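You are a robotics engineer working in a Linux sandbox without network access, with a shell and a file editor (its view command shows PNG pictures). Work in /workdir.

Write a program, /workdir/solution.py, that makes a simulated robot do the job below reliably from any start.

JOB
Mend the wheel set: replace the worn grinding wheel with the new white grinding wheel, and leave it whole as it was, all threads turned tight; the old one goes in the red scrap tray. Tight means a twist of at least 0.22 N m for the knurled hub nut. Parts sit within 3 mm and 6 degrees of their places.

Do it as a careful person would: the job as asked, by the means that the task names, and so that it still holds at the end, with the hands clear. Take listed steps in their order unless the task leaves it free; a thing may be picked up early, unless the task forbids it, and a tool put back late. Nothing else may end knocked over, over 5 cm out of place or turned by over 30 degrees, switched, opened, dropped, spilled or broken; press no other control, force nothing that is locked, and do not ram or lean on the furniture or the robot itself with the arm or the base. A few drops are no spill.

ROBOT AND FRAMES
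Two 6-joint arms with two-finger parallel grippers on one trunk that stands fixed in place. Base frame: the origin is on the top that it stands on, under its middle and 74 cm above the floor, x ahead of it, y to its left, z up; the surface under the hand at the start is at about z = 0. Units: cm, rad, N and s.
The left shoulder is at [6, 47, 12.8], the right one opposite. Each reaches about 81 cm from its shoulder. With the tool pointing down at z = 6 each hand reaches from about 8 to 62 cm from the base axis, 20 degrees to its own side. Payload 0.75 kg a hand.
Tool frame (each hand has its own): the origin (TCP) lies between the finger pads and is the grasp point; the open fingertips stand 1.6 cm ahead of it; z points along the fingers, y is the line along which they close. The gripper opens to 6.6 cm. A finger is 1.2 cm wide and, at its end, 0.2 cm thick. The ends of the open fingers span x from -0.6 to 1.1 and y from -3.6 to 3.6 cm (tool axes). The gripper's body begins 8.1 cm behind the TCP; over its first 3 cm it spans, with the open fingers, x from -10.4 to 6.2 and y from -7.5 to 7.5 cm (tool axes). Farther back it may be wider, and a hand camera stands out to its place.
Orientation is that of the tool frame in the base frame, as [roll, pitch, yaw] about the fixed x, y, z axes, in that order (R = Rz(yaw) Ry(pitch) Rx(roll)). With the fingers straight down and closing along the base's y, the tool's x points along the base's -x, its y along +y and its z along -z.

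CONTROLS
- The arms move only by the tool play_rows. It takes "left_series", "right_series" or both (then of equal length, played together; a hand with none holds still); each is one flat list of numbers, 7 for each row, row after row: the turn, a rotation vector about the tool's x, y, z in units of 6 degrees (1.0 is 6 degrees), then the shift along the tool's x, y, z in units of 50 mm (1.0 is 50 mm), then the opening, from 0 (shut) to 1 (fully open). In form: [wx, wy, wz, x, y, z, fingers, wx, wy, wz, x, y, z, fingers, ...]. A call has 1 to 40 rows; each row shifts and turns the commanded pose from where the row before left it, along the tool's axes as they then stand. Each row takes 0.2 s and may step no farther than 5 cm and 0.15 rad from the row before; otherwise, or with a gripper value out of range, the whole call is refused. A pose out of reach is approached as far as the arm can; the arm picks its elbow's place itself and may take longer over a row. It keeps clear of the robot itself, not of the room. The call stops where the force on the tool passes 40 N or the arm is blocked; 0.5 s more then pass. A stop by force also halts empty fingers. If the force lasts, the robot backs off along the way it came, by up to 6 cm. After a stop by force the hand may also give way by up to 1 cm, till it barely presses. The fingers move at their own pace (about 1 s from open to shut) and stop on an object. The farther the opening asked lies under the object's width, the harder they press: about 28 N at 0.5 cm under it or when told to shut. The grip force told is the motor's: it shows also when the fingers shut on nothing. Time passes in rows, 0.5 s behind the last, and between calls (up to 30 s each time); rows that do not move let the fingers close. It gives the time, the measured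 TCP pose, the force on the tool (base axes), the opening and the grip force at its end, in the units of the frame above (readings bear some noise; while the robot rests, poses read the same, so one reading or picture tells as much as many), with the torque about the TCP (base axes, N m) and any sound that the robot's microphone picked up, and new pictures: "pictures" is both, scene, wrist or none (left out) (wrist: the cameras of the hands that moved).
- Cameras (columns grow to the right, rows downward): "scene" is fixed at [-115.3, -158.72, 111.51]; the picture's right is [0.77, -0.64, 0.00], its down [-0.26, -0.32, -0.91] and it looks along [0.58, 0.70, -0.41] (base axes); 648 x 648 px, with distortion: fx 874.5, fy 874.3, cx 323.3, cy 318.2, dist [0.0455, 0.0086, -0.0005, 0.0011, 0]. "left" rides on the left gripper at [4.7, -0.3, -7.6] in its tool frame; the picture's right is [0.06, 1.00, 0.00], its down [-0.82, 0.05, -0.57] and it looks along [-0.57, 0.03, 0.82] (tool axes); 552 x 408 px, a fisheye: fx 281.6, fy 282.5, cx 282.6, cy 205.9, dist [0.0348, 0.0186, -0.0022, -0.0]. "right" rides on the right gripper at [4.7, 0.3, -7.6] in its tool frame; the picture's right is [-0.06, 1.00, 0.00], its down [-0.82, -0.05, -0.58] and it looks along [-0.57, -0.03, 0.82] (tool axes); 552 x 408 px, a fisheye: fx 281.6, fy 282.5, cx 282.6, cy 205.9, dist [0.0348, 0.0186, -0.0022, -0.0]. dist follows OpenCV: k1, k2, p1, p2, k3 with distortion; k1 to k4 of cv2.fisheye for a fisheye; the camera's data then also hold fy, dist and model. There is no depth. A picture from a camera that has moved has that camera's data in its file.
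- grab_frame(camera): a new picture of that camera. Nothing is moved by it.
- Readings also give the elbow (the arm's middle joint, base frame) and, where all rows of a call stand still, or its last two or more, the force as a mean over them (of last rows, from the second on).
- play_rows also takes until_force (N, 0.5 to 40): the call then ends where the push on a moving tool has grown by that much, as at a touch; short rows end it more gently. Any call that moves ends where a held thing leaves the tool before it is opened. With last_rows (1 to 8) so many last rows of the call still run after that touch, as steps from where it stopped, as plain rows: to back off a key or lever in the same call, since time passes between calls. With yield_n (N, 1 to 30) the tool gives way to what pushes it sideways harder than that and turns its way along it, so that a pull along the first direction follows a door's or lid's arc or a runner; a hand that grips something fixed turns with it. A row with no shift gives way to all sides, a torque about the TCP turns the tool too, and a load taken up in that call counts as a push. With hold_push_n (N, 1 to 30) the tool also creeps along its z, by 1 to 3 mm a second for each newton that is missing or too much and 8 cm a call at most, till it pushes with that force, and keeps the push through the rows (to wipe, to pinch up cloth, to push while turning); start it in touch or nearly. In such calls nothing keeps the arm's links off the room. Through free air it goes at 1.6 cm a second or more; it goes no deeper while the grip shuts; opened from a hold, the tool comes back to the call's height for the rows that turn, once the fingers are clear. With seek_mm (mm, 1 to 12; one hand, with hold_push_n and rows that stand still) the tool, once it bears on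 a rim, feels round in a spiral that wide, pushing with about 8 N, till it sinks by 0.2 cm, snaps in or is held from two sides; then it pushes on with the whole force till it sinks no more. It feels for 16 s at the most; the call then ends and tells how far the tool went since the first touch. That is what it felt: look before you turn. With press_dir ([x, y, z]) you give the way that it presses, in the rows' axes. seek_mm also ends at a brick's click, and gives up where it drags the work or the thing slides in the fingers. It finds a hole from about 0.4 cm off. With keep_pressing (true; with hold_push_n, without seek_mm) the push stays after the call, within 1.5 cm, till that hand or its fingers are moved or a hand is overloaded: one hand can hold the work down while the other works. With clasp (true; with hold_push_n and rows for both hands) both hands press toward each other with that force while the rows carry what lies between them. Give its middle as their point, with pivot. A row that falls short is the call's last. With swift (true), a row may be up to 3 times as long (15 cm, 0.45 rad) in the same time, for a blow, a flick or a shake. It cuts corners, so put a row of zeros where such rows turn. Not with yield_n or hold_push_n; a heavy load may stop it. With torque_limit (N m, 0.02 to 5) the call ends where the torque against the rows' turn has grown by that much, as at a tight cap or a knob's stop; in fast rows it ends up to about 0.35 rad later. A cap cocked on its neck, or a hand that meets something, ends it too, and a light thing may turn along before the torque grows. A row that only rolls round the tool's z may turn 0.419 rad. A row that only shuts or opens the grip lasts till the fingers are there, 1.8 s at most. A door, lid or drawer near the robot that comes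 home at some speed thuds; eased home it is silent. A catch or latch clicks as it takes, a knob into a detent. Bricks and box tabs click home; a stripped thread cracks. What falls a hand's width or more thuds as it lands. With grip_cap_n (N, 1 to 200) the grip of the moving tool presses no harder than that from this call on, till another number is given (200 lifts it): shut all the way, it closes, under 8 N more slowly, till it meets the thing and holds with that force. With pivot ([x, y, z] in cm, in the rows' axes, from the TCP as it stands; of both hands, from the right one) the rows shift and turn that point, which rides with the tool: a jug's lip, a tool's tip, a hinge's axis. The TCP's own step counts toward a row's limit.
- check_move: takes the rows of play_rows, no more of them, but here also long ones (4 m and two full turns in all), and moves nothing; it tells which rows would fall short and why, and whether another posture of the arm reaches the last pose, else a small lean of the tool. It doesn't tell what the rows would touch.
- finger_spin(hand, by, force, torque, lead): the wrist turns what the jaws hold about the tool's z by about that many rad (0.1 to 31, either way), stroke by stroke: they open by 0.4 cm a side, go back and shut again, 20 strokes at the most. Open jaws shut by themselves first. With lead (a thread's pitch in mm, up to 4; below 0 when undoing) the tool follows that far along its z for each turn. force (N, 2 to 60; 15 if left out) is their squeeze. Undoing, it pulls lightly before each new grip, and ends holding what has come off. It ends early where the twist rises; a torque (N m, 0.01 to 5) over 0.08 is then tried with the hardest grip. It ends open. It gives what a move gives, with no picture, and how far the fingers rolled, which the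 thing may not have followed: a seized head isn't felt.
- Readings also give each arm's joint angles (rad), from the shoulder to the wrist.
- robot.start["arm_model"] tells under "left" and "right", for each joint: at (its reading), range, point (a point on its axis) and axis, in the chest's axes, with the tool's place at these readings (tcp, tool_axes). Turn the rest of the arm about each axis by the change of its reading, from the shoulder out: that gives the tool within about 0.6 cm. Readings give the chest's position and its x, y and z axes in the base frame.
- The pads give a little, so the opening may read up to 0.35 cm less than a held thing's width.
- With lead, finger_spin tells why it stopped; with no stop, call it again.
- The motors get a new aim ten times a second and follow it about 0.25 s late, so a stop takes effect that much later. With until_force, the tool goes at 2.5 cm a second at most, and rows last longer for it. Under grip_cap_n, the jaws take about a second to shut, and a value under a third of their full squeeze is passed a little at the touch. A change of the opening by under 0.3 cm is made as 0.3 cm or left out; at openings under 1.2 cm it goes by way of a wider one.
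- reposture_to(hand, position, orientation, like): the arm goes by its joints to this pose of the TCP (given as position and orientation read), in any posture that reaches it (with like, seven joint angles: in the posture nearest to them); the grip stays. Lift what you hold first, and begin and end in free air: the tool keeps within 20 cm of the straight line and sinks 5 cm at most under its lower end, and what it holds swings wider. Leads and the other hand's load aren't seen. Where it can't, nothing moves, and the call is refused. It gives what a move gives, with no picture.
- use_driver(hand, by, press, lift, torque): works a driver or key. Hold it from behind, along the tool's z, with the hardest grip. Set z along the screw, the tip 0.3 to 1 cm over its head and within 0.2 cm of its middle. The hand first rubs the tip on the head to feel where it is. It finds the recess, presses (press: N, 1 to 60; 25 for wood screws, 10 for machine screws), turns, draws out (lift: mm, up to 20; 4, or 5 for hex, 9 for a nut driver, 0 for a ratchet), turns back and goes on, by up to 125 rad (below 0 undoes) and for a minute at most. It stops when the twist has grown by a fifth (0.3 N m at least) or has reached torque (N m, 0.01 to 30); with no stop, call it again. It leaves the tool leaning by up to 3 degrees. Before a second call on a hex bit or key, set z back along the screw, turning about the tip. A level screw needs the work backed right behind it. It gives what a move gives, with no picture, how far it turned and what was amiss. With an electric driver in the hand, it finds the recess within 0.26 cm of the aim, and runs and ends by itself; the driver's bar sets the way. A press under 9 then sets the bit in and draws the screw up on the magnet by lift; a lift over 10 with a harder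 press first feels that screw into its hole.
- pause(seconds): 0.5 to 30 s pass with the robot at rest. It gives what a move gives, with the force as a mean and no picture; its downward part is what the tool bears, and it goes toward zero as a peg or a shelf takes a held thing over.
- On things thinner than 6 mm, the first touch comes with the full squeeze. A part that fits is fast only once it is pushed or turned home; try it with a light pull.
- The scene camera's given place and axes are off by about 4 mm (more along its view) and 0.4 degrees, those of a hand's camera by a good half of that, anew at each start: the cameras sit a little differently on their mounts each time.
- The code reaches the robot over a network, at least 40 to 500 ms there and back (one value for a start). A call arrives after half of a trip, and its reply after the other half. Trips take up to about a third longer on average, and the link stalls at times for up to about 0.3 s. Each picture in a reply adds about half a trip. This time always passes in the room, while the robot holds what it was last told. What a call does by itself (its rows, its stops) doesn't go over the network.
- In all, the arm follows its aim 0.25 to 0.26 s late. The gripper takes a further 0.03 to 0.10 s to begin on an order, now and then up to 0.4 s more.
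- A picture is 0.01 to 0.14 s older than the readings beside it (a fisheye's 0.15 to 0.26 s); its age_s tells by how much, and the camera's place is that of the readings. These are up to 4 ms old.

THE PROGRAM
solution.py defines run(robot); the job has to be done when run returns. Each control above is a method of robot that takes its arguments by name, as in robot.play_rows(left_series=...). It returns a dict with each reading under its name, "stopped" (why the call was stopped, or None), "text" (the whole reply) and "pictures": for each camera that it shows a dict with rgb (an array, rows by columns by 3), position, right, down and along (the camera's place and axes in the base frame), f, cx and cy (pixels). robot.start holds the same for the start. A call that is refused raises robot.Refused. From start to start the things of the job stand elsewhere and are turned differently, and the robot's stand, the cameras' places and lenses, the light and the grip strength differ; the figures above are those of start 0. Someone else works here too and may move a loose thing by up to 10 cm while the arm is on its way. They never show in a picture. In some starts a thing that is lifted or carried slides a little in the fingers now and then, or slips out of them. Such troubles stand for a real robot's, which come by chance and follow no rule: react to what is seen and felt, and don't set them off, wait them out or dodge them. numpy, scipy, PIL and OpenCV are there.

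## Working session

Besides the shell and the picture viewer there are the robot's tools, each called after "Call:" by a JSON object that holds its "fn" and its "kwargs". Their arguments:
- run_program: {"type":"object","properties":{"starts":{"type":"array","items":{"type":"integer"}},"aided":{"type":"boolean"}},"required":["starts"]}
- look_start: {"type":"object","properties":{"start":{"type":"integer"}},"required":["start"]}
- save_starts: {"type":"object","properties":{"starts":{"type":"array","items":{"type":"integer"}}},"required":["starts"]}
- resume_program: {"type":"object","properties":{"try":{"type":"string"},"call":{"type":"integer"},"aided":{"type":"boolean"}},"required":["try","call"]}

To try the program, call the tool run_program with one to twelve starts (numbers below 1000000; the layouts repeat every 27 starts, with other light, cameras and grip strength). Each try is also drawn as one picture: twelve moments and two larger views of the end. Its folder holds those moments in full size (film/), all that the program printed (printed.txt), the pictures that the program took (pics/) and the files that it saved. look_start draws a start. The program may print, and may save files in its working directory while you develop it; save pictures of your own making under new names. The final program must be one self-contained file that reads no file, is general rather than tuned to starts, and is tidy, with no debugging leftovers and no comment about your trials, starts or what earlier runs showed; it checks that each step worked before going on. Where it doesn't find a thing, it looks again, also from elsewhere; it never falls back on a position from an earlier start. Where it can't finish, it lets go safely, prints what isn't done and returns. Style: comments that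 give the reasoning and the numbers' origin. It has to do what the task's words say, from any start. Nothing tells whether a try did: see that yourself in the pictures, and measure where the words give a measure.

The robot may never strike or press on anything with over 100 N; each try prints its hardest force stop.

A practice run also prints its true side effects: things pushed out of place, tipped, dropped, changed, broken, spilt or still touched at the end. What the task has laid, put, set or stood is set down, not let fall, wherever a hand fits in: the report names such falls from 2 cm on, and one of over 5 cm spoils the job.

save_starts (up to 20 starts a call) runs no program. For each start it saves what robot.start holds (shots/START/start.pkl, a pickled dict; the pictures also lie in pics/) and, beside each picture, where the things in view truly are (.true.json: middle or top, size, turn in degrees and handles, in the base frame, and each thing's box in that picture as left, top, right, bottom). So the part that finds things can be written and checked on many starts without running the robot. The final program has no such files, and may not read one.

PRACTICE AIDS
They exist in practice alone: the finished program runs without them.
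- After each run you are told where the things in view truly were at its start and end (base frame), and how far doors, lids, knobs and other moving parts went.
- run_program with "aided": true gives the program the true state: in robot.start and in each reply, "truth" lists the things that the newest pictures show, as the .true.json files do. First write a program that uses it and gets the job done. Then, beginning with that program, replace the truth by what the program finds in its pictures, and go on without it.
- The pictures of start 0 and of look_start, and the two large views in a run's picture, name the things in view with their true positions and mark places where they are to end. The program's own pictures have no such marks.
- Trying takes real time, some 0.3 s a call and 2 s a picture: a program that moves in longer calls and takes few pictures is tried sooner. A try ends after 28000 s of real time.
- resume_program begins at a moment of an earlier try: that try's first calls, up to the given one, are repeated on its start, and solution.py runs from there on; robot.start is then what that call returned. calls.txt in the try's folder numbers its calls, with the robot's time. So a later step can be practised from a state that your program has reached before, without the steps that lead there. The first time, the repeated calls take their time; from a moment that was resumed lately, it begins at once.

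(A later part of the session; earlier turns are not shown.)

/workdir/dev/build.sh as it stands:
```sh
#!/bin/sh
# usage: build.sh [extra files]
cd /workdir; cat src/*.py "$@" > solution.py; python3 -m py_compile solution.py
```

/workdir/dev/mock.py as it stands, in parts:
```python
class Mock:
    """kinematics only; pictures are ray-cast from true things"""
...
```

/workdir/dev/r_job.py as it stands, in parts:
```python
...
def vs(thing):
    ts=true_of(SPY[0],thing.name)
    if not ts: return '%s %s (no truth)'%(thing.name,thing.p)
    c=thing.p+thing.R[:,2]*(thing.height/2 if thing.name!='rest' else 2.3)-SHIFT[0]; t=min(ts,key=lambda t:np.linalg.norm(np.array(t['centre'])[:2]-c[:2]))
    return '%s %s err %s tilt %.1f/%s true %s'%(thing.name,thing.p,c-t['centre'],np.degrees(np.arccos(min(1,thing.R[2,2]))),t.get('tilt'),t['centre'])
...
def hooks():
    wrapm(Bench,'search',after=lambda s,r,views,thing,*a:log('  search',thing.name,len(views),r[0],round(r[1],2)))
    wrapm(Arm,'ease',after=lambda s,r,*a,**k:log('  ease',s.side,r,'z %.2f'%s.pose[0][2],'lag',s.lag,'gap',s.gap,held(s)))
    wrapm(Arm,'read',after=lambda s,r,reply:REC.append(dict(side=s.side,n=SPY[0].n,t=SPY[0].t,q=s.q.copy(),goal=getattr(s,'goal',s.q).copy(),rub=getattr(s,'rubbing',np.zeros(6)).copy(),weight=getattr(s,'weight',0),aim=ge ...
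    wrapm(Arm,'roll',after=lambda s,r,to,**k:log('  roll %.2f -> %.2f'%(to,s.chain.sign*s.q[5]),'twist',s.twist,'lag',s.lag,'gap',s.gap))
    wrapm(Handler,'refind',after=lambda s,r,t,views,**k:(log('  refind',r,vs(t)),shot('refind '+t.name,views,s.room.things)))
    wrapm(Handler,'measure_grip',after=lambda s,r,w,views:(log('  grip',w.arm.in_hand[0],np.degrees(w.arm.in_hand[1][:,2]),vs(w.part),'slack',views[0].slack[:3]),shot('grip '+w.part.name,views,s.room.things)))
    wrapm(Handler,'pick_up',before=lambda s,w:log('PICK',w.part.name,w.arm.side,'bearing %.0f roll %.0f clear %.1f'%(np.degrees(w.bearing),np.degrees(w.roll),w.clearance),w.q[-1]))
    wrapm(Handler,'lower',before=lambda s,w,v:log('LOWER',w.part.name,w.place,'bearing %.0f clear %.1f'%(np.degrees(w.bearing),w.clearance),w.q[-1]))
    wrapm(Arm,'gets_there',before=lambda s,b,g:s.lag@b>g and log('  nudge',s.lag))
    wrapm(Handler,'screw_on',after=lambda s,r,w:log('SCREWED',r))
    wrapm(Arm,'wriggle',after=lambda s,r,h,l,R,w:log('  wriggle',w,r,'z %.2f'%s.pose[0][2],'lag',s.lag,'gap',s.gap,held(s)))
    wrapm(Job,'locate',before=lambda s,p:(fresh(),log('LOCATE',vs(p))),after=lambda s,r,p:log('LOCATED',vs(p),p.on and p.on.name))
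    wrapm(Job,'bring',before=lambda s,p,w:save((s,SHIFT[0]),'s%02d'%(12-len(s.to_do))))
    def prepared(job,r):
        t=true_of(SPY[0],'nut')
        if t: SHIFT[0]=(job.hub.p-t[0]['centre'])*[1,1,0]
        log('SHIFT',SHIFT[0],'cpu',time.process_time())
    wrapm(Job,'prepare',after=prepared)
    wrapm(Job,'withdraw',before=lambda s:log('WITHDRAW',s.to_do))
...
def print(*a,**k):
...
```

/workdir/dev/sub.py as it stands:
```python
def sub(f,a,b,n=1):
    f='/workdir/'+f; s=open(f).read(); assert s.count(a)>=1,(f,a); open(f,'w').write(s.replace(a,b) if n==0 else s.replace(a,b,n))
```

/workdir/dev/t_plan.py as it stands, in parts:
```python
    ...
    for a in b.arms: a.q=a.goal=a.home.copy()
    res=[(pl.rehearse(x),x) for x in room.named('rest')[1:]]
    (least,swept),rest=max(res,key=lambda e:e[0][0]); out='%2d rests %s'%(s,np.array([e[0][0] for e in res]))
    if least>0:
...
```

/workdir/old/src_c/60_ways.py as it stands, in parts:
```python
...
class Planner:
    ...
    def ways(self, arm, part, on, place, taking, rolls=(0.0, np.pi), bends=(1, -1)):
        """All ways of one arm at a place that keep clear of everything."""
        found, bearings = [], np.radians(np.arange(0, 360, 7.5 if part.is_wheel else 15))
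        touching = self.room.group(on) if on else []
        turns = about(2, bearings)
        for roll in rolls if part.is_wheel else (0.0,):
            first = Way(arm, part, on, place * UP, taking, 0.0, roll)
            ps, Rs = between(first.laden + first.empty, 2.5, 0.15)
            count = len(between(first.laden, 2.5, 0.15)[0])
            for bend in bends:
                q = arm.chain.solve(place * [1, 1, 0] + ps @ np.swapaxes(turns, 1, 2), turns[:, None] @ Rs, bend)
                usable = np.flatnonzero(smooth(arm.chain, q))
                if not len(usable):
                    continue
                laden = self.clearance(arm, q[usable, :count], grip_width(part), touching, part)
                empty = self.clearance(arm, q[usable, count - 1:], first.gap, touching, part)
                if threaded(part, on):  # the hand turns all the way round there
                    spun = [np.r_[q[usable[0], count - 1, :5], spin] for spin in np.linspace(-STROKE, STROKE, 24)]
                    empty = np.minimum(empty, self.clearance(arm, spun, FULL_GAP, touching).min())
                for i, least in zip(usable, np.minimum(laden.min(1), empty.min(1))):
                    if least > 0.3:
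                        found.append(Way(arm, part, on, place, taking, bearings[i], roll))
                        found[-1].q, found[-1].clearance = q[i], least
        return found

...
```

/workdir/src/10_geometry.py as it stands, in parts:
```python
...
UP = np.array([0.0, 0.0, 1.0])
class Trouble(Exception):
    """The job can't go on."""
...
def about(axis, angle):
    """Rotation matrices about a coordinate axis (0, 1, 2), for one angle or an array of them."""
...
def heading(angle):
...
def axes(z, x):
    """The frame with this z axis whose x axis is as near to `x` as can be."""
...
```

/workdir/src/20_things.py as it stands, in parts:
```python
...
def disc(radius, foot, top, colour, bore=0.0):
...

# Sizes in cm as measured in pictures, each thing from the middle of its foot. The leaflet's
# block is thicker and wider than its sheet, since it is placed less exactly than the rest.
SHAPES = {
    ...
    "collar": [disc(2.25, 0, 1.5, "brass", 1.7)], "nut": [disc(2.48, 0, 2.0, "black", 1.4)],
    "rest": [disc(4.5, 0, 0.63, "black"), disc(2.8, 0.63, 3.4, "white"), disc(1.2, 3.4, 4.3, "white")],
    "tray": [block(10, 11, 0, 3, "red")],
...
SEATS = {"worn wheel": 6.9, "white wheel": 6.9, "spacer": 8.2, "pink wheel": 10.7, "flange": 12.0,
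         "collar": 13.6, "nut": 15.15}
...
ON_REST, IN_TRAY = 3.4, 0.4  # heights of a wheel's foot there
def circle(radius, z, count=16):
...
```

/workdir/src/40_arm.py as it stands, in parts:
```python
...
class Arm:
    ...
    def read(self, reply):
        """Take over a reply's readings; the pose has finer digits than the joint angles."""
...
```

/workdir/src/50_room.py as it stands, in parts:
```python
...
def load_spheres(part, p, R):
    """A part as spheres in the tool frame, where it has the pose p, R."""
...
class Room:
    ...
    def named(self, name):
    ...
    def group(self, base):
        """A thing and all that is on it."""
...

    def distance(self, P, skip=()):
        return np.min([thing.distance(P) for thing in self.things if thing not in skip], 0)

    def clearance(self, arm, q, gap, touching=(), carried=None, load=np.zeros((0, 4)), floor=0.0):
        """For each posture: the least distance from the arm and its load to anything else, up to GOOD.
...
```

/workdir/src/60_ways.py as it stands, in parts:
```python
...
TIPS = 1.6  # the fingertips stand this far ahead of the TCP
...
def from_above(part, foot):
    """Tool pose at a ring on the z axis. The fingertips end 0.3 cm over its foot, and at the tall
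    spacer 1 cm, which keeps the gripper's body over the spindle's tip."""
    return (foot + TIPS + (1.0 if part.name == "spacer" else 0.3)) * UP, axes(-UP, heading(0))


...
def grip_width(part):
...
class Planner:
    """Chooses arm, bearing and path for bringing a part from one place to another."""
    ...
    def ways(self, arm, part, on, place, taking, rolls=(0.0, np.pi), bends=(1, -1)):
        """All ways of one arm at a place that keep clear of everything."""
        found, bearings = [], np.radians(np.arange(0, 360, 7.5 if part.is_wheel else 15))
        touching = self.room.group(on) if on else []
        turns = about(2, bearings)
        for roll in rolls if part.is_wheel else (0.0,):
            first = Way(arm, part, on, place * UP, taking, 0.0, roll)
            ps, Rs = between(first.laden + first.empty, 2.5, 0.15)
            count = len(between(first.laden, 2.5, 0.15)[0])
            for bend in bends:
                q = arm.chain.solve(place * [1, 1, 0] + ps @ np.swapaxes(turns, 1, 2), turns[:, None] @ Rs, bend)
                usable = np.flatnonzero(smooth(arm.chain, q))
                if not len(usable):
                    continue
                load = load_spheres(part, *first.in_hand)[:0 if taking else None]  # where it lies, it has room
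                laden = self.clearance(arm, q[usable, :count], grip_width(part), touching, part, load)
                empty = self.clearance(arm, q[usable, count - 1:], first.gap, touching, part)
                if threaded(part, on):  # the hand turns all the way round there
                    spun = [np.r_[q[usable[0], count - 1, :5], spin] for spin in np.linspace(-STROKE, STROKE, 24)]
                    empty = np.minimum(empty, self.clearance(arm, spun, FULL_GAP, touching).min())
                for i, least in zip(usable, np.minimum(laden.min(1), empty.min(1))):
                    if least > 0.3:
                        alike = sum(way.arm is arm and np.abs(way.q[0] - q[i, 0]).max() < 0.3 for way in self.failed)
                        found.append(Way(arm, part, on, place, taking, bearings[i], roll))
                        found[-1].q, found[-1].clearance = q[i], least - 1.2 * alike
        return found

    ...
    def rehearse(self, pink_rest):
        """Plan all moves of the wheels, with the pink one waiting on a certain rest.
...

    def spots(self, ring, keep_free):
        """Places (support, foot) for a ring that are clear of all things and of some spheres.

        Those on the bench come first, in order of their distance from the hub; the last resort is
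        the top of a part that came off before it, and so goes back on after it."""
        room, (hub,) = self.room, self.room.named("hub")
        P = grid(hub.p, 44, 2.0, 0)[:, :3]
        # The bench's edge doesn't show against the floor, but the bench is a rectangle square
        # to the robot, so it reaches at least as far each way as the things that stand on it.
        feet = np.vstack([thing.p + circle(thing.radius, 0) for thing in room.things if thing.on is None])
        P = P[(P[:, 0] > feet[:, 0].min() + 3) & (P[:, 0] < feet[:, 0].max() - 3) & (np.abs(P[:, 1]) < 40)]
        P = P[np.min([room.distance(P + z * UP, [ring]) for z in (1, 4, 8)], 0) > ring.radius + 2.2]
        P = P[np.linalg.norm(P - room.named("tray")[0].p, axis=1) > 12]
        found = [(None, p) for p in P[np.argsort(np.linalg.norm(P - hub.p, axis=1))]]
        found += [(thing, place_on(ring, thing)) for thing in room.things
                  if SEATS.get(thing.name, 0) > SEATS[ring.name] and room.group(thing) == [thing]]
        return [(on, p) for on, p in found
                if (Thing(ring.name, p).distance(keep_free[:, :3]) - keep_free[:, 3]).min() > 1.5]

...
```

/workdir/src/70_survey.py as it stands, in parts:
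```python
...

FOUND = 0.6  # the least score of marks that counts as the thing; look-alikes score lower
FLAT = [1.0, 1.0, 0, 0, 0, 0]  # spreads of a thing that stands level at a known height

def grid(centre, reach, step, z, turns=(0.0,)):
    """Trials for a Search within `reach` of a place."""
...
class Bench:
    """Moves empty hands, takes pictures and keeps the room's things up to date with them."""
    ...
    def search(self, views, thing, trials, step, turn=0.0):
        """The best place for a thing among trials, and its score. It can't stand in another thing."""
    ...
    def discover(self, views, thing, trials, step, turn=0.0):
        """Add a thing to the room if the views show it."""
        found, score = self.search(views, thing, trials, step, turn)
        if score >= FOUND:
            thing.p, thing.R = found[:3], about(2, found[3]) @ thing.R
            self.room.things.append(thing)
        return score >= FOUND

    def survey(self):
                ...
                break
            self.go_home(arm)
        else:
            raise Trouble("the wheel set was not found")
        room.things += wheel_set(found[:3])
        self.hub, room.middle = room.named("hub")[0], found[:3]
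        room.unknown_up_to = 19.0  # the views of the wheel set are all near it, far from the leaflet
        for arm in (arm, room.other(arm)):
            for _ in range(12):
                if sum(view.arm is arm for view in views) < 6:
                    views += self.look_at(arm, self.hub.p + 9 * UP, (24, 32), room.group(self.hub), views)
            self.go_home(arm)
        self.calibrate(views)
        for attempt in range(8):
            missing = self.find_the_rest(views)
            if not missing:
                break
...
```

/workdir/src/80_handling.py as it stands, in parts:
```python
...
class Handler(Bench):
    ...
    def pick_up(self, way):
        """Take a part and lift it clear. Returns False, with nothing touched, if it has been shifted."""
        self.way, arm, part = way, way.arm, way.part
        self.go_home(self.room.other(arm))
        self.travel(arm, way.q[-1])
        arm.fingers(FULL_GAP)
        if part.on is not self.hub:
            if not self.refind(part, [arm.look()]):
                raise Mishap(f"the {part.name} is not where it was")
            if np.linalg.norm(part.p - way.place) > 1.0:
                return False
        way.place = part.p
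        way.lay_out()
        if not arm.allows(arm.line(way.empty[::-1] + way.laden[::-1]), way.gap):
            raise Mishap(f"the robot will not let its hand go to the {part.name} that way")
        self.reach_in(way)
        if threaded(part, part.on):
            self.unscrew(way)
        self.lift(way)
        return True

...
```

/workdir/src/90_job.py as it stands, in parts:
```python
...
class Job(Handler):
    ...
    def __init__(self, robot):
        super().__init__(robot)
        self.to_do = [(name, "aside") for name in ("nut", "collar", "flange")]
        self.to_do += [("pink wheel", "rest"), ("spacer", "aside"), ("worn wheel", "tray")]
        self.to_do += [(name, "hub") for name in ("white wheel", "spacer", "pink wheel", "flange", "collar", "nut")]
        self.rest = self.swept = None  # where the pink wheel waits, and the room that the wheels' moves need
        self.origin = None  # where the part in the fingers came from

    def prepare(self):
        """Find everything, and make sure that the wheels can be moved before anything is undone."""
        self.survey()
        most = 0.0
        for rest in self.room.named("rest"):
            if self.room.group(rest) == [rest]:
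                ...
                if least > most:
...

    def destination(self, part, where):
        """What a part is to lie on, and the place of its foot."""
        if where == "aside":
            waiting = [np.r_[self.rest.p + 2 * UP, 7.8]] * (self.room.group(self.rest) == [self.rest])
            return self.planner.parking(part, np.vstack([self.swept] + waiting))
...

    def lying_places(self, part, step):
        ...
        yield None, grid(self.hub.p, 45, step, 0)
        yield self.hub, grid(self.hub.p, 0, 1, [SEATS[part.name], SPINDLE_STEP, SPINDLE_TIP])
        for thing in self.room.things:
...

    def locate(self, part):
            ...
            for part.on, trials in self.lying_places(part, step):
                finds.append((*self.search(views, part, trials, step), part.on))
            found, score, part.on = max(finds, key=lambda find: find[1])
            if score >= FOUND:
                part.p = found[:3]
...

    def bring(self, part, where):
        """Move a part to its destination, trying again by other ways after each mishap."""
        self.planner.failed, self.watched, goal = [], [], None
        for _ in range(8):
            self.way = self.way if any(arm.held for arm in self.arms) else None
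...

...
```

```bash
cd /workdir; export OMP_NUM_THREADS=1 OPENBLAS_NUM_THREADS=1
python3 - <<'E'
exec(open('dev/sub.py').read())
sub('src/90_job.py','''                finds.append((*self.search(views, part, trials, step), part.on))
            found, score, part.on = max(finds, key=lambda find: find[1])
''','''                near = np.linalg.norm((trials[:, :3] - last)[:, :2], axis=1) < (14 if attempt < 4 else 60)
                found, score = self.search(views, part, trials[near], step)
                # Steel has look-alikes on the wheels, so of two finds the nearer one is favoured.
                merit = score and score - 0.01 * np.linalg.norm((found[:3] - last)[:2])
                finds.append((merit, found, score, part.on))
            _, found, score, part.on = max(finds, key=lambda find: find[0])
''')
sub('src/90_job.py','for _ in range(8):','for _ in range(12):')
sub('src/70_survey.py','''        if score >= FOUND:
            thing.p, thing.R = found[:3], about(2, found[3]) @ thing.R
            self.room.things.append(thing)
        return score >= FOUND''','''        if score >= SURE:
            thing.p, thing.R = found[:3], about(2, found[3]) @ thing.R
            self.room.things.append(thing)
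        return score >= SURE''')
sub('src/70_survey.py','''FOUND = 0.6  # the least score of marks that counts as the thing; look-alikes score lower
''','''# The least score of marks that counts as the thing: near where it is expected, and anywhere on the bench.
FOUND, SURE = 0.6, 0.68
''')
E
grep -h "search \(leaflet\|tray\|white wheel\|rest\) 1[0-9]" runs/02*/log.txt | awk '{print $4,$5,$NF}' | sort | awk '{a[$1]=a[$1]" "$NF} END{for(k in a)print k,a[k]}'
time python3 dev/t_plan.py $(seq 0 26) 2>&1 | cut -c1-330
```

```text
rest  0.42 0.43 0.43 0.44 0.49 0.49 0.5 0.5 0.55 0.57 0.57 0.58 0.61 0.61 0.62 0.79 0.8 0.81 0.81 0.81 0.83 0.84 0.84 0.85 0.85 0.85 0.85 0.85 0.85 0.85 0.85 0.85 0.85 0.85 0.86 0.86 0.87 0.87 0.87 0.87 0.88 0.89 0.9 0.9 0.9
white  0.79 0.79 0.79 0.83 0.84 0.85 0.85 0.86 0.86 0.86 0.87 0.87 0.87 0.87 0.88
leaflet  0.87 0.87 0.87 0.9 0.9 0.91 0.91 0.91 0.92 0.92 0.92 0.92 0.92 0.95 0.95
tray  0.82 0.83 0.84 0.84 0.84 0.84 0.84 0.84 0.84 0.85 0.85 0.86 0.87 0.87 0.87
 0 rests [1.07 1.04] | nu:r2.1/2.5[130:34,-2] co:l2.5/2.5[135:22,17] fl:r2.5/2.5[110:2,-18] pi:l2.5/1.1(67,52) sp:r2.5/2.5[97:34,-34] wo:r2.1/2.5(225,172) wh:l1.4/2.2(135,97) sp:r2.5/2.5 pi:l2.5/2.5(105,67) fl:r2.0/2.5 co:l2.0/2.5 nu:r2.0/2.1 22s
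 1 rests [0.   0.75] | nu:r2.1/2.2[170:18,-11] co:r2.5/2.5[171:28,2] fl:r2.5/2.5[115:10,-13] pi:r1.9/1.6(285,322) sp:l2.5/2.3[106:6,22] wo:l2.4/2.5(127,210) wh:r2.5/0.7(300,322) sp:l2.3/2.5 pi:r2.5/0.8(322,322) fl:r2.0/2.5 co:r2.0/2.5 nu:r2.0/2.1 23s
 2 rests [1.68 0.  ] | nu:l2.1/2.2[169:32,1] co:l2.5/2.3[158:28,-4] fl:l2.5/2.5[115:34,9] pi:l2.5/2.5(67,67) sp:l2.5/2.5[100:40,3] wo:r1.9/2.5(277,285) wh:l1.7/1.8(29,82) sp:l2.5/2.5 pi:l2.5/2.5(67,67) fl:l2.0/2.5 co:l2.0/2.5 nu:l2.0/2.1 18s
 3 rests [0.   0.63] | nu:r2.1/2.5[130:8,-13] co:l2.5/2.5[131:-4,14] fl:l2.5/2.3[101:4,22] pi:r2.1/1.6(277,315) sp:r2.5/2.3[88:26,4] wo:l1.7/2.5(127,195) wh:r2.5/0.7(270,285) sp:r2.3/2.5 pi:r2.4/0.6(330,330) fl:l2.0/2.5 co:l2.0/2.5 nu:r2.0/2.1 23s
 4 rests [1.57 0.  ] | nu:l2.1/2.2[106:27,-3] co:r2.5/2.3[97:23,-9] fl:r2.5/2.5[72:29,4] pi:l2.5/2.3(67,67) sp:r2.5/2.5[67:-1,-13] wo:r2.1/2.5(247,172) wh:l2.5/1.6(150,135) sp:r2.5/2.5 pi:l2.5/1.7(105,82) fl:r2.0/2.5 co:r2.0/2.5 nu:l2.0/2.1 18s
 5 rests [0.8 0. ] | nu:l2.1/2.2[133:32,1] co:l2.5/2.3[126:28,-4] fl:l2.5/2.5[84:34,9] pi:l2.5/0.8(67,67) sp:l2.5/2.5[81:34,9 ON flange] wo:r1.6/2.5(247,195) wh:l2.2/1.8(22,82) sp:l2.5/2.5 pi:l2.5/2.5(75,67) fl:l2.0/2.5 co:l2.0/2.5 nu:l2.0/2.1 21s
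 6 rests [1.34 0.  ] | nu:l2.1/2.2[150:32,1] co:l2.5/2.5[140:34,9] fl:l2.5/2.5[99:34,9 ON collar] pi:l2.5/2.5(67,75) sp:l2.5/2.3[98:32,1 ON nut] wo:r1.3/2.5(247,187) wh:l2.0/1.8(14,82) sp:l2.5/2.5 pi:l2.5/2.5(75,67) fl:l2.5/2.5 co:l2.0/2.5 nu:l2.0/2.1 29s
 7 rests [1.83 0.  ] | nu:l2.1/2.2[178:32,1] co:l2.5/2.2[174:24,-6] fl:l2.5/2.5[119:34,9] pi:l2.5/2.5(67,75) sp:l2.5/2.0[106:10,-6] wo:r1.5/2.5(270,277) wh:l2.0/1.8(14,82) sp:l2.0/2.5 pi:l2.5/2.5(75,67) fl:l2.0/2.5 co:l2.0/2.5 nu:l2.0/2.1 18s
 8 rests [0.95 0.  ] | nu:l2.1/2.2[125:32,1] co:l2.5/2.5[126:34,9] fl:l2.5/2.5[98:34,9 ON collar] pi:l2.5/2.5(67,75) sp:l2.5/2.3[98:32,1 ON nut] wo:r0.9/2.4(300,292) wh:l2.3/1.8(37,82) sp:l2.5/2.5 pi:l2.5/2.5(75,67) fl:l2.5/2.5 co:l2.0/2.5 nu:l2.0/2.1 28s
 9 rests [0.88 0.88] | nu:l2.1/2.1[163:32,-3] co:l2.5/2.5[167:34,4] fl:r2.5/2.1[134:4,-13] pi:l2.5/1.4(67,67) sp:r2.5/2.3[114:2,-21] wo:r0.9/2.5(277,270) wh:l1.8/1.8(14,82) sp:r2.5/2.5 pi:l2.5/2.5(67,67) fl:r2.0/2.5 co:l2.0/2.5 nu:l2.0/2.1 18s
10 rests [0.86 0.  ] | nu:l2.1/2.2[96:27,-3] co:r2.5/2.5[94:29,4] fl:r2.5/2.3[70:-1,-13] pi:l2.5/2.1(67,59) sp:r2.5/2.5[65:33,-27] wo:r0.9/2.5(285,285) wh:l1.1/1.7(14,82) sp:r2.5/2.5 pi:l2.5/1.7(105,82) fl:r2.0/2.5 co:r2.0/2.5 nu:l2.0/2.1 17s
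11 rests [0.5 0. ] | nu:l2.1/2.2[112:32,1] co:l2.5/2.3[109:28,-4] fl:l2.5/2.3[75:34,9] pi:l0.7/0.5(59,67) sp:l2.5/2.5[72:14,-6] wo:r1.7/2.5(285,277) wh:l2.5/2.5(180,157) sp:l2.5/2.5 pi:l2.5/2.5(67,67) fl:l2.0/2.5 co:l2.0/2.5 nu:l2.0/2.1 17s
12 rests [1.83 0.  ] | nu:l2.1/2.2[158:32,1] co:l2.5/2.5[152:34,9] fl:l2.5/2.0[107:6,-10] pi:l2.5/2.5(67,67) sp:l2.5/2.5[90:30,37] wo:r2.1/2.5(255,180) wh:l1.8/1.8(37,82) sp:l2.5/2.5 pi:l2.5/2.5(67,67) fl:l2.0/2.5 co:l2.0/2.5 nu:l2.0/2.1 17s
13 rests [0.79 0.  ] | nu:r2.1/2.5[163:29,2] co:l2.5/2.4[158:13,20] fl:r2.5/2.5[114:31,-5] pi:l2.5/2.5(67,105) sp:r2.5/2.3[101:29,-13] wo:r1.7/2.5(315,307) wh:l0.8/0.8(135,142) sp:r2.5/2.5 pi:l2.5/1.7(105,82) fl:r2.0/2.5 co:l2.0/2.5 nu:r2.0/2.1 17s
14 rests [0.55 0.  ] | nu:l2.1/2.2[127:32,1] co:l2.5/2.1[131:4,13] fl:l2.5/2.5[86:26,-6] pi:l2.5/0.5(67,67) sp:l2.5/2.0[65:10,-6] wo:r2.1/2.5(270,277) wh:l2.1/1.8(7,82) sp:l2.0/2.5 pi:l2.5/2.5(82,67) fl:l2.0/2.5 co:l2.0/2.5 nu:l2.0/2.1 18s
15 rests [0.65 0.  ] | nu:r2.1/2.5[115:29,2] co:r2.5/2.1[108:31,-9] fl:l2.5/2.5[87:35,28] pi:l2.5/2.5(67,105) sp:r2.5/2.4[75:33,-25] wo:r1.1/2.5(322,315) wh:l0.7/1.7(22,82) sp:r2.3/2.5 pi:l2.5/1.7(105,82) fl:l2.0/2.5 co:r2.0/2.5 nu:r2.0/2.1 15s
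16 rests [2.05 0.  ] | nu:l2.1/2.2[150:32,1] co:l2.5/2.2[138:24,-6] fl:l2.5/2.5[101:34,9] pi:l2.5/2.5(150,97) sp:l2.5/2.0[95:10,-6] wo:r1.5/2.5(270,270) wh:l2.5/2.5(172,157) sp:l2.0/2.5 pi:l2.5/2.5(67,67) fl:l2.0/2.5 co:l2.0/2.5 nu:l2.0/2.1 18s
17 rests [0.   0.71] | nu:r2.1/2.5[146:12,-13] co:r2.5/2.2[140:28,4] fl:l2.5/2.1[108:6,22] pi:r1.8/1.6(285,322) sp:l2.5/2.3[96:-2,20] wo:l1.9/2.5(127,195) wh:r2.5/0.7(270,300) sp:l2.5/2.5 pi:r2.5/0.8(322,300) fl:l2.0/2.5 co:r2.0/2.5 nu:r2.0/2.1 22s
18 rests [1.16 0.  ] | nu:l2.1/2.2[158:27,-3] co:r2.5/2.5[149:29,4] fl:r2.5/2.5[107:-1,-13] pi:l2.1/2.5(67,105) sp:r2.5/2.0[94:33,-9] wo:r2.3/2.5(247,172) wh:l1.2/1.7(37,82) sp:r2.0/2.5 pi:l2.5/1.7(105,82) fl:r2.0/2.5 co:r2.0/2.5 nu:l2.0/2.1 18s
19 rests [0. 0.] 6s
20 rests [1.31 0.  ] | nu:l2.1/2.2[160:32,1] co:l2.5/2.3[150:28,-4] fl:l2.5/2.5[107:34,9] pi:l2.5/1.3(67,59) sp:l2.5/2.5[102:30,37] wo:r1.6/2.5(247,195) wh:l2.4/1.8(45,82) sp:l2.5/2.5 pi:l2.5/2.5(67,67) fl:l2.0/2.5 co:l2.0/2.5 nu:l2.0/2.1 19s
21 rests [0.   0.63] | nu:l2.1/2.1[83:26,8] co:r2.5/2.5[86:8,-13] fl:l2.5/2.1[56:4,22] pi:r2.3/1.3(247,180) sp:l2.5/2.5[42:26,8 ON nut] wo:l2.0/2.2(135,187) wh:r2.5/0.6(285,277) sp:l2.5/2.5 pi:r2.4/0.6(330,330) fl:l2.0/2.5 co:r2.0/2.5 nu:l2.0/2.1 24s
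22 rests [0.   0.71] | nu:r2.1/2.5[98:12,-13] co:r2.5/2.3[87:6,-17] fl:l2.5/2.5[68:28,18] pi:r1.9/1.6(285,315) sp:r2.5/2.5[65:-2,-23] wo:l1.7/2.5(29,37) wh:r2.5/0.7(270,300) sp:r2.5/2.5 pi:r2.5/0.8(322,300) fl:l2.0/2.5 co:r2.0/2.5 nu:r2.0/2.1 22s
23 rests [1.57 0.  ] | nu:r2.1/2.5[118:29,2] co:r2.5/2.5[118:31,-5] fl:r2.5/2.3[89:-1,-13] pi:l1.6/1.7(142,105) sp:r2.5/2.1[84:31,-13] wo:r1.7/2.5(315,307) wh:l2.5/1.6(142,135) sp:r2.5/2.5 pi:l2.5/1.6(105,67) fl:r2.0/2.5 co:r2.0/2.5 nu:r2.0/2.1 16s
24 rests [0.   0.71] | nu:r2.1/2.5[133:12,-13] co:l2.5/2.4[126:28,6] fl:l2.5/2.5[88:-2,20] pi:r2.5/1.6(292,315) sp:r2.5/2.5[80:-2,-23] wo:l1.5/2.5(135,172) wh:r2.5/0.7(262,300) sp:r2.5/2.5 pi:r2.5/0.8(322,300) fl:l2.0/2.5 co:l2.0/2.5 nu:r2.0/2.1 20s
25 rests [0.   0.71] | nu:r2.1/2.5[144:12,-13] co:l2.5/2.4[135:4,20] fl:r2.5/2.5[99:22,-21] pi:r2.5/1.6(292,315) sp:r2.5/2.5[98:-2,-23] wo:l2.0/2.4(135,172) wh:r2.5/0.7(285,300) sp:r2.5/2.5 pi:r2.5/0.8(322,300) fl:r2.0/2.5 co:l2.0/2.5 nu:r2.0/2.1 18s
26 rests [0.81 0.  ] | nu:r2.1/2.5[162:29,2] co:r2.5/2.1[153:1,-13] fl:r2.5/2.0[120:5,-21] pi:l2.5/2.5(67,105) sp:l2.5/2.5[102:33,30] wo:r0.8/2.5(285,270) wh:l0.8/1.7(14,82) sp:l2.5/2.5 pi:l2.5/1.7(105,82) fl:r2.0/2.5 co:r2.0/2.5 nu:r2.0/2.1 13s
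real	8m37.475s
user	8m10.362s
sys	0m3.805s
```

```bash
cd /workdir; export OMP_NUM_THREADS=1 OPENBLAS_NUM_THREADS=1
python3 - <<'E'
exec(open('dev/sub.py').read())
sub('src/60_ways.py','''                load = load_spheres(part, *first.in_hand)[:0 if taking else None]  # where it lies, it has room
                laden = self.clearance(arm, q[usable, :count], grip_width(part), touching, part, load)
''','''                laden = self.clearance(arm, q[usable, :count], grip_width(part), touching, part)
''')
sub('src/20_things.py','''"rest": [disc(4.5, 0, 0.63, "black"), disc(2.8, 0.63, 3.4, "white"), disc(1.2, 3.4, 4.3, "white")],''','''"rest": [disc(2.8, 0.63, 3.4, "white"), disc(4.5, 0, 0.63, "black"), disc(1.2, 3.4, 4.3, "white")],''')
sub('src/20_things.py','''# Sizes in cm as measured in pictures, each thing from the middle of its foot. The leaflet's
# block is thicker and wider than its sheet, since it is placed less exactly than the rest.''','''# Sizes in cm as measured in pictures, each thing from the middle of its foot and with the piece that
# is gripped first. The leaflet's block is larger than its sheet, since it is placed less exactly.''')
sub('src/60_ways.py','''    """Tool pose at a ring on the z axis. The fingertips end 0.3 cm over its foot, and at the tall
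    spacer 1 cm, which keeps the gripper's body over the spindle's tip."""
    return (foot + TIPS + (1.0 if part.name == "spacer" else 0.3)) * UP, axes(-UP, heading(0))''','''    """Tool pose at a ring on the z axis. The fingertips end 0.3 cm over its foot; at the spacer higher,
    which keeps the gripper's body over the spindle's tip, and at a rest well over its plate."""
    return (foot + TIPS + {"spacer": 1.0, "rest": 1.4}.get(part.name, 0.3)) * UP, axes(-UP, heading(0))''')
sub('src/60_ways.py','''    def spots(self, ring, keep_free):''','''    def elbow_room(self, rest):
        """The nearest place for a rest at which a wheel on it keeps 1 cm from all else, or None.

        Up to 4 cm from where it stands, a rest still counts as in its place."""
        P = grid(rest.p, 4.0, 0.5, 0)[:, :3]
        P = P[self.room.distance(P[:, None] + circle(7.5, ON_REST + 0.65, 48), [rest]).min(1) > 1.0]
        return min(P, key=lambda p: np.linalg.norm(p - rest.p), default=None)

    def spots(self, ring, keep_free):''')
s=open('src/90_job.py').read()
a=s.index("        most = 0.0\n"); b=s.index("    def destination")
s=s[:a]+'''        most, planner = 0.0, self.planner
        for rest in self.room.named("rest"):
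            stands, place = rest.p, planner.elbow_room(rest)
            if self.room.group(rest) == [rest] and place is not None:
                rest.p = place
                least, swept = planner.rehearse(rest)
                rest.p, merit = stands, least / (1 + np.linalg.norm(place - stands))
                if merit > most:
                    most, self.rest, self.rest_place, self.swept = merit, rest, place, swept
        if not most:
            raise Trouble("the wheels cannot be moved without touching something")
        if np.linalg.norm(self.rest_place - self.rest.p) > 0.6:
            self.bring(self.rest, "apart")

'''+s[b:]
open('src/90_job.py','w').write(s)
sub('src/90_job.py','''        self.rest = self.swept = None  # where the pink wheel waits, and the room that the wheels' moves need
''','''        self.rest = self.rest_place = None  # what the pink wheel waits on, and where that is to stand
        self.swept = None  # the room that the wheels' moves need
''')
sub('src/90_job.py','''        if where == "aside":
''','''        if where == "apart":
            return None, self.rest_place
        if where == "aside":
''')
sub('src/90_job.py','''        yield self.hub, grid(''','''        if part.name not in SEATS:
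            return
        yield self.hub, grid(''')
sub('src/80_handling.py','''            if np.linalg.norm(part.p - way.place) > 1.0:
                return False
''','''            if np.linalg.norm(part.p - way.place) > 1.0:
                for thing in self.room.under(part):  # what bears it has been shifted along
                    thing.p = np.r_[part.p[:2], thing.p[2]]
                return False
''')
sub('src/50_room.py','''    def distance(self, P, skip=()):''','''    def under(self, thing):
        """All that a thing stands on, down to the bench."""
        return [thing.on] + self.under(thing.on) if thing.on else []

    def distance(self, P, skip=()):''')
sub('dev/r_job.py',"thing.height/2 if thing.name!='rest' else 2.3","thing.height/2 if thing.name!='rest' else 2.3")
sub('dev/r_job.py',"'s%02d'%(12-len(s.to_do))","'s%02d'%(12-len(s.to_do))+'r'*(w=='apart')")
sub('dev/t_plan.py',"    res=[(pl.rehearse(x),x) for x in room.named('rest')[1:]]\n","    for x in room.named('rest')[1:]:\n        p=pl.elbow_room(x)\n        if p is None or np.linalg.norm(p-x.p)>0.01: print('   shift',x.p,p)\n        if p is not None: x.p=p\n    res=[(pl.rehearse(x),x) for x in room.named('rest')[1:]]\n")
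E
cat > dev/t_elbow.py <<'E'
exec(open('/workdir/dev/off.py').read()); exec(open('/workdir/dev/mock.py').read())
for s in range(27):
    r=Mock(s); b=Bench(r); b.room.things+=r.things; pl=Planner(b.room); room=b.room
    print(s,[(x.p[:2],None if pl.elbow_room(x) is None else (pl.elbow_room(x)-x.p)[:2]) for x in room.named('rest')[1:]])
E
python3 dev/t_elbow.py | sed 's/array//g'; python3 dev/t_plan.py 19 9 6
```

```text
0 [(([33. , 13.5]), ([-0.5,  0. ])), (([19. , 28.5]), ([0., 0.]))]
1 [(([ -3. , -13.5]), ([1., 0.])), (([ 11. , -28.5]), ([0., 0.]))]
2 [(([33. , 23.5]), ([0., 0.])), (([19. , 38.5]), ([0., 0.]))]
3 [(([ -3. , -13.5]), ([1., 0.])), (([ 11. , -28.5]), ([0., 0.]))]
4 [(([28. , 18.5]), ([0., 0.])), (([14. , 33.5]), ([0.5, 1. ]))]
5 [(([33. , 23.5]), ([-1.,  0.])), (([19. , 38.5]), ([0., 0.]))]
6 [(([33. , 23.5]), ([0., 0.])), (([19. , 38.5]), ([0., 0.]))]
7 [(([33. , 23.5]), ([0., 0.])), (([19. , 38.5]), ([0., 0.]))]
8 [(([33. , 23.5]), ([0., 0.])), (([19. , 38.5]), ([0., 0.]))]
9 [(([33. , 18.5]), ([0., 0.])), (([19. , 33.5]), ([0., 0.]))]
10 [(([28. , 18.5]), ([0., 0.])), (([14. , 33.5]), ([0., 0.]))]
11 [(([33. , 23.5]), ([-1.,  0.])), (([19. , 38.5]), ([0., 3.]))]
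12 [(([33. , 23.5]), ([0., 0.])), (([19. , 38.5]), ([0., 0.]))]
13 [(([28. , 18.5]), ([0., 0.])), (([14. , 33.5]), ([0., 0.]))]
14 [(([33. , 23.5]), ([-1.,  0.])), (([19. , 38.5]), ([0., 0.]))]
15 [(([28. , 18.5]), ([0., 0.])), (([14. , 33.5]), ([0., 0.]))]
16 [(([33. , 23.5]), ([0., 0.])), (([19. , 38.5]), ([0. , 0.5]))]
17 [(([ -3. , -13.5]), ([1., 0.])), (([ 11. , -28.5]), ([0., 0.]))]
18 [(([28. , 18.5]), ([0., 0.])), (([14. , 33.5]), ([0., 0.]))]
19 [(([ -3. , -13.5]), ([1., 0.])), (([ 11. , -28.5]), ([ 0. , -2.5]))]
20 [(([33. , 23.5]), ([-0.5,  0. ])), (([19. , 38.5]), ([0., 0.]))]
21 [(([ -3. , -13.5]), ([1., 0.])), (([ 11. , -28.5]), ([0., 0.]))]
22 [(([ -3. , -13.5]), ([1., 0.])), (([ 11. , -28.5]), ([0., 0.]))]
23 [(([28. , 18.5]), ([0., 0.])), (([14. , 33.5]), ([0. , 0.5]))]
24 [(([ -3. , -13.5]), ([1., 0.])), (([ 11. , -28.5]), ([0., 0.]))]
25 [(([ -3. , -13.5]), ([1., 0.])), (([ 11. , -28.5]), ([0., 0.]))]
26 [(([28. , 18.5]), ([0., 0.])), (([14. , 33.5]), ([0., 0.]))]
   shift [ -3.  -13.5   0. ] [ -2.  -13.5   0. ]
   shift [ 11.  -28.5   0. ] [ 11. -31.   0.]
19 rests [0.5  1.47] | nu:r2.1/2.5[52:0,-23] co:r2.5/2.5[43:-8,-25] fl:r2.5/2.5[30:-8,-25 ON collar] pi:r1.5/2.0(322,330) sp:r2.5/2.5[30:-8,-25 ON flange] wo:l2.2/2.5(37,37) wh:r2.5/2.1(307,307) sp:r2.5/2.5 pi:r2.0/2.3(330,307) fl:r2.5/2.5 co:r2.0/2.5 nu:r2.0/2.1 26s
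 9 rests [0.88 0.88] | nu:l2.1/2.1[152:32,-3] co:l2.5/2.5[154:34,4] fl:r2.5/2.1[126:4,-13] pi:l2.5/2.5(67,105) sp:r2.5/2.5[107:2,-21] wo:r0.9/2.5(277,270) wh:l1.8/1.8(14,82) sp:r2.5/2.5 pi:l2.5/2.5(67,67) fl:r2.0/2.5 co:l2.0/2.5 nu:l2.0/2.1 15s
 6 rests [1.34 0.  ] | nu:l2.1/2.2[150:32,1] co:l2.5/2.5[140:34,9] fl:l2.5/2.5[99:34,9 ON collar] pi:l2.5/2.5(67,75) sp:l2.5/2.5[98:34,9 ON flange] wo:r1.3/2.5(247,187) wh:l2.0/1.8(14,82) sp:l2.5/2.5 pi:l2.5/2.5(75,67) fl:l2.5/2.5 co:l2.0/2.5 nu:l2.0/2.1 24s
```

```bash
cd /workdir; export OMP_NUM_THREADS=1 OPENBLAS_NUM_THREADS=1
python3 - <<'E'
exec(open('dev/sub.py').read())
sub('src/60_ways.py','''        P = grid(rest.p, 4.0, 0.5, 0)[:, :3]
        P = P[self.room.distance(P[:, None] + circle(7.5, ON_REST + 0.65, 48), [rest]).min(1) > 1.0]
''','''        P, skip = grid(rest.p, 4.0, 0.5, 0)[:, :3], [rest] + self.room.named("leaflet")  # its block is oversize
        P = P[self.room.distance(P[:, None] + circle(7.5, ON_REST + 0.65, 48), skip).min(1) > 1.0]
''')
E
sh dev/build.sh dev/dbg.py dev/r_job.py
```

```text
(no output)
```

Call:
{"fn": "run_program", "kwargs": {"starts": [1,6,9,19,26,15], "aided": true}}

```text
start 1: the program ran to its end; ended at 674 s after 346 calls; force stops 0; side effects: none; picture: runs/029_start1/film.png
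truly, at the start (base frame, cm): white grinding wheel middle [30.0, -16.8, 4.1], turned 140.0 degrees; pink grinding wheel middle [12.0, 2.5, 11.4], turned 90.0 degrees; steel flange middle [12.0, 2.5, 12.8], turned 90.0 degrees; brass thrust collar middle [12.0, 2.5, 14.4], turned 90.0 degrees; knurled hub nut middle [12.0, 2.5, 16.2], turned 90.0 degrees; worn grinding wheel middle [12.0, 2.5, 7.6], turned 90.0 degrees; scrap top [23.3, 24.1, 0.4], turned 102.0 degrees; wheel rest middle [30.0, -16.8, 2.3], turned 115.0 degrees; red scrap tray middle [23.3, 24.1, 1.5], turned 102.0 degrees; wheel rest middle [11.0, -28.5, 2.3], turned 90.0 degrees; wheel rest middle [-3.0, -13.5, 2.3], turned 90.0 degrees
truly, at the end (base frame, cm): white grinding wheel middle [12.0, 2.5, 7.6], turned -178.0 degrees; green wheel spacer middle [4.7, 28.2, 1.3], turned 102.0 degrees; pink grinding wheel middle [11.2, -28.9, 4.1], turned 128.0 degrees; steel flange middle [27.9, 4.4, 0.8], turned 90.0 degrees; brass thrust collar middle [11.9, -13.5, 0.8], turned 30.0 degrees; knurled hub nut middle [25.9, -3.5, 1.0], turned -94.0 degrees; worn grinding wheel middle [22.1, 23.4, 1.1], turned 175.0 degrees; scrap top [23.2, 24.1, 0.4], turned 102.0 degrees; red scrap tray middle [23.2, 24.1, 1.5], turned 102.0 degrees; wheel rest middle [11.0, -28.5, 2.3], turned 90.0 degrees; wheel rest middle [30.0, -16.8, 2.3], turned 115.0 degrees
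Trying again, since no way was found to move the spacer.
Trying again, since no way was found to move the spacer.
Trying again, since no way was found to move the spacer.
Trying again, since no way was found to move the spacer.
Trying again, since no way was found to move the spacer.
Trying again, since no way was found to move the spacer.
Trying again, since no way was found to move the spacer.
Trying again, since no way was found to move the spacer.
Trying again, since no way was found to move the spacer.
Trying again, since no way was found to move the spacer.
Trying again, since no way was found to move the spacer.

start 6: the program ran to its end; ended at 771 s after 459 calls; force stops 0; side effects: none; picture: runs/029_start6/film.png
truly, at the start (base frame, cm): white grinding wheel middle [0.8, 21.0, 4.1], turned -90.0 degrees; pink grinding wheel middle [18.0, 7.5, 11.4], turned -90.0 degrees; steel flange middle [18.0, 7.5, 12.8], turned -90.0 degrees; brass thrust collar middle [18.0, 7.5, 14.4], turned -90.0 degrees; knurled hub nut middle [18.0, 7.5, 16.2], turned -90.0 degrees; worn grinding wheel middle [18.0, 7.5, 7.6], turned -90.0 degrees; scrap top [19.8, -19.7, 0.4], turned -66.0 degrees; wheel rest middle [33.0, 23.5, 2.3], turned -90.0 degrees; wheel rest middle [19.0, 38.5, 2.3], turned -90.0 degrees; leaflet middle [54.8, 10.8, 13.3], turned -91.0 degrees; safety goggles middle [58.0, -36.5, 3.7], turned -110.0 degrees; wheel rest middle [0.8, 21.0, 2.3], turned -115.0 degrees; red scrap tray middle [19.8, -19.7, 1.5], turned -66.0 degrees
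truly, at the end (base frame, cm): white grinding wheel middle [18.0, 7.5, 7.6], turned -22.0 degrees; pink grinding wheel middle [18.0, 7.5, 11.4], turned -98.0 degrees; steel flange middle [18.0, 7.5, 12.8], turned -89.0 degrees; brass thrust collar middle [18.0, 7.5, 14.4], turned -90.0 degrees; knurled hub nut middle [18.0, 7.5, 16.2], turned 59.0 degrees; worn grinding wheel middle [16.4, -20.3, 1.1], turned -149.0 degrees; scrap top [19.6, -19.8, 0.4], turned -66.0 degrees; wheel rest middle [19.0, 38.5, 2.3], turned -90.0 degrees; wheel rest middle [33.0, 23.5, 2.3], turned -90.0 degrees; safety goggles middle [58.0, -36.5, 3.7], turned -110.0 degrees; red scrap tray middle [19.6, -19.8, 1.5], turned -66.0 degrees; work gloves middle [58.3, 50.3, 1.3], turned -78.0 degrees
Trying again, since the robot will not let its hand go to the white wheel that way.

start 9: the program ran to its end; ended at 795 s after 441 calls; force stops 0; side effects: none; picture: runs/029_start9/film.png
truly, at the start (base frame, cm): white grinding wheel middle [2.1, 17.8, 4.1], turned -65.0 degrees; green wheel spacer middle [18.0, 2.5, 9.5], turned -90.0 degrees; pink grinding wheel middle [18.0, 2.5, 11.4], turned -90.0 degrees; steel flange middle [18.0, 2.5, 12.8], turned -90.0 degrees; brass thrust collar middle [18.0, 2.5, 14.4], turned -90.0 degrees; knurled hub nut middle [18.0, 2.5, 16.2], turned -90.0 degrees; worn grinding wheel middle [18.0, 2.5, 7.6], turned -90.0 degrees; scrap top [20.5, -19.2, 0.4], turned -91.0 degrees; wheel rest middle [33.0, 18.5, 2.3], turned -90.0 degrees; red scrap tray middle [20.5, -19.2, 1.5], turned -91.0 degrees; leaflet middle [52.1, -5.4, 13.3], turned -85.0 degrees; wheel rest middle [19.0, 33.5, 2.3], turned -90.0 degrees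; wheel rest middle [2.1, 17.8, 2.3], turned -90.0 degrees
truly, at the end (base frame, cm): white grinding wheel middle [18.0, 2.6, 7.6], turned 0.0 degrees; green wheel spacer middle [18.0, 2.5, 9.5], turned -151.0 degrees; pink grinding wheel middle [18.0, 2.6, 11.4], turned -90.0 degrees; steel flange middle [18.0, 2.6, 12.8], turned -91.0 degrees; brass thrust collar middle [18.0, 2.5, 14.4], turned -120.0 degrees; knurled hub nut middle [18.0, 2.5, 16.2], turned 43.0 degrees; worn grinding wheel middle [20.7, -21.1, 1.1], turned -100.0 degrees; scrap top [20.5, -20.2, 0.4], turned -91.0 degrees; wheel rest middle [19.0, 33.5, 2.3], turned -90.0 degrees; safety goggles middle [58.0, -41.5, 3.7], turned -110.0 degrees; red scrap tray middle [20.5, -20.2, 1.5], turned -91.0 degrees; wheel rest middle [33.0, 18.5, 2.3], turned -90.0 degrees; work gloves middle [58.2, 45.3, 1.3], turned -78.0 degrees

start 19: the program ran to its end; ended at 1013 s after 480 calls; force stops 0; side effects: none; picture: runs/029_start19/film.png
truly, at the start (base frame, cm): white grinding wheel middle [15.7, -15.6, 4.1], turned 99.0 degrees; pink grinding wheel middle [12.0, 2.5, 11.4], turned 90.0 degrees; steel flange middle [12.0, 2.5, 12.8], turned 90.0 degrees; brass thrust collar middle [12.0, 2.5, 14.4], turned 90.0 degrees; knurled hub nut middle [12.0, 2.5, 16.2], turned 90.0 degrees; worn grinding wheel middle [12.0, 2.5, 7.6], turned 90.0 degrees; scrap top [8.4, 23.1, 0.4], turned 103.0 degrees; red scrap tray middle [8.4, 23.1, 1.5], turned 103.0 degrees; wheel rest middle [11.0, -28.5, 2.3], turned 90.0 degrees
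truly, at the end (base frame, cm): white grinding wheel middle [12.0, 2.5, 7.6], turned 96.0 degrees; pink grinding wheel middle [12.0, 2.5, 11.4], turned 105.0 degrees; steel flange middle [12.0, 2.5, 12.8], turned -29.0 degrees; brass thrust collar middle [12.0, 2.5, 14.4], turned -60.0 degrees; knurled hub nut middle [12.0, 2.5, 16.2], turned -154.0 degrees; worn grinding wheel middle [9.2, 23.9, 1.1], turned 91.0 degrees; scrap top [8.4, 23.1, 0.4], turned 103.0 degrees; wheel rest middle [11.0, -28.5, 2.3], turned 90.0 degrees; red scrap tray middle [8.4, 23.1, 1.5], turned 103.0 degrees
Trying again, since the rest is not where it was.
Trying again, since no way was found to move the spacer.

start 26: the program ran to its end; ended at 508 s after 249 calls; force stops 1, the hardest at 40 N; side effects: none; picture: runs/029_start26/film.png
truly, at the start (base frame, cm): white grinding wheel middle [0.5, 21.2, 4.1], turned -101.0 degrees; pink grinding wheel middle [13.0, 2.5, 11.4], turned -90.0 degrees; steel flange middle [13.0, 2.5, 12.8], turned -90.0 degrees; brass thrust collar middle [13.0, 2.5, 14.4], turned -90.0 degrees; knurled hub nut middle [13.0, 2.5, 16.2], turned -90.0 degrees; worn grinding wheel middle [13.0, 2.5, 7.6], turned -90.0 degrees; scrap top [20.9, -18.4, 0.4], turned -73.0 degrees; wheel rest middle [28.0, 18.5, 2.3], turned -90.0 degrees; leaflet middle [49.8, -0.3, 13.3], turned -93.0 degrees; red scrap tray middle [20.9, -18.4, 1.5], turned -73.0 degrees; wheel rest middle [14.0, 33.5, 2.3], turned -90.0 degrees; wheel rest middle [0.5, 21.2, 2.3], turned -126.0 degrees
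truly, at the end (base frame, cm): white grinding wheel middle [0.5, 21.2, 4.1], turned -101.0 degrees; green wheel spacer middle [13.0, 2.5, 9.5], turned -90.0 degrees; pink grinding wheel middle [13.8, 29.0, 3.5], turned -107.0 degrees; steel flange middle [1.2, -13.6, 0.8], turned -135.0 degrees; brass thrust collar middle [28.9, 0.6, 0.8], turned -90.0 degrees; knurled hub nut middle [26.8, 8.6, 1.0], turned 85.0 degrees; worn grinding wheel middle [13.0, 2.5, 7.6], turned -90.0 degrees; scrap top [20.9, -18.4, 0.4], turned -73.0 degrees; wheel rest middle [13.9, 33.6, 2.3], turned -90.0 degrees; safety goggles middle [53.0, -41.5, 3.7], turned -110.0 degrees; work gloves middle [53.3, 45.3, 1.3], turned -78.0 degrees; wheel rest middle [28.0, 18.5, 2.3], turned -90.0 degrees; red scrap tray middle [20.9, -18.4, 1.5], turned -73.0 degrees
Trying again, since the pink wheel is not in the fingers.

start 15: the program ran to its end; ended at 542 s after 295 calls; force stops 0; side effects: none; picture: runs/029_start15/film.png
truly, at the start (base frame, cm): white grinding wheel middle [0.6, 17.6, 4.1], turned -98.0 degrees; green wheel spacer middle [13.0, 2.5, 9.5], turned -90.0 degrees; pink grinding wheel middle [13.0, 2.5, 11.4], turned -90.0 degrees; steel flange middle [13.0, 2.5, 12.8], turned -90.0 degrees; brass thrust collar middle [13.0, 2.5, 14.4], turned -90.0 degrees; knurled hub nut middle [13.0, 2.5, 16.2], turned -90.0 degrees; worn grinding wheel middle [13.0, 2.5, 7.6], turned -90.0 degrees; scrap top [4.9, -22.1, 0.4], turned -53.0 degrees; wheel rest middle [28.0, 18.5, 2.3], turned -90.0 degrees; leaflet middle [48.7, 0.6, 13.3], turned -101.0 degrees; safety goggles middle [53.0, -41.5, 3.7], turned -110.0 degrees; wheel rest middle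 [14.0, 33.5, 2.3], turned -90.0 degrees; wheel rest middle [0.6, 17.6, 2.3], turned -123.0 degrees
truly, at the end (base frame, cm): white grinding wheel middle [0.6, 17.6, 4.1], turned -98.0 degrees; green wheel spacer middle [13.0, 2.5, 9.5], turned -90.0 degrees; pink grinding wheel middle [15.0, 29.5, 3.6], turned 167.0 degrees; steel flange middle [27.0, -11.5, 0.8], turned -75.0 degrees; brass thrust collar middle [29.0, 4.4, 0.8], turned -90.0 degrees; knurled hub nut middle [26.7, -3.4, 1.0], turned 84.0 degrees; worn grinding wheel middle [13.0, 2.5, 7.6], turned -90.0 degrees; scrap top [4.9, -22.1, 0.4], turned -53.0 degrees; safety goggles middle [53.0, -41.5, 3.7], turned -110.0 degrees; work gloves middle [53.3, 45.3, 1.3], turned -78.0 degrees; wheel rest middle [28.1, 18.4, 2.3], turned -90.0 degrees
Trying again, since the pink wheel is not in the fingers.
Trying again, since the pink wheel is not in the fingers.
```

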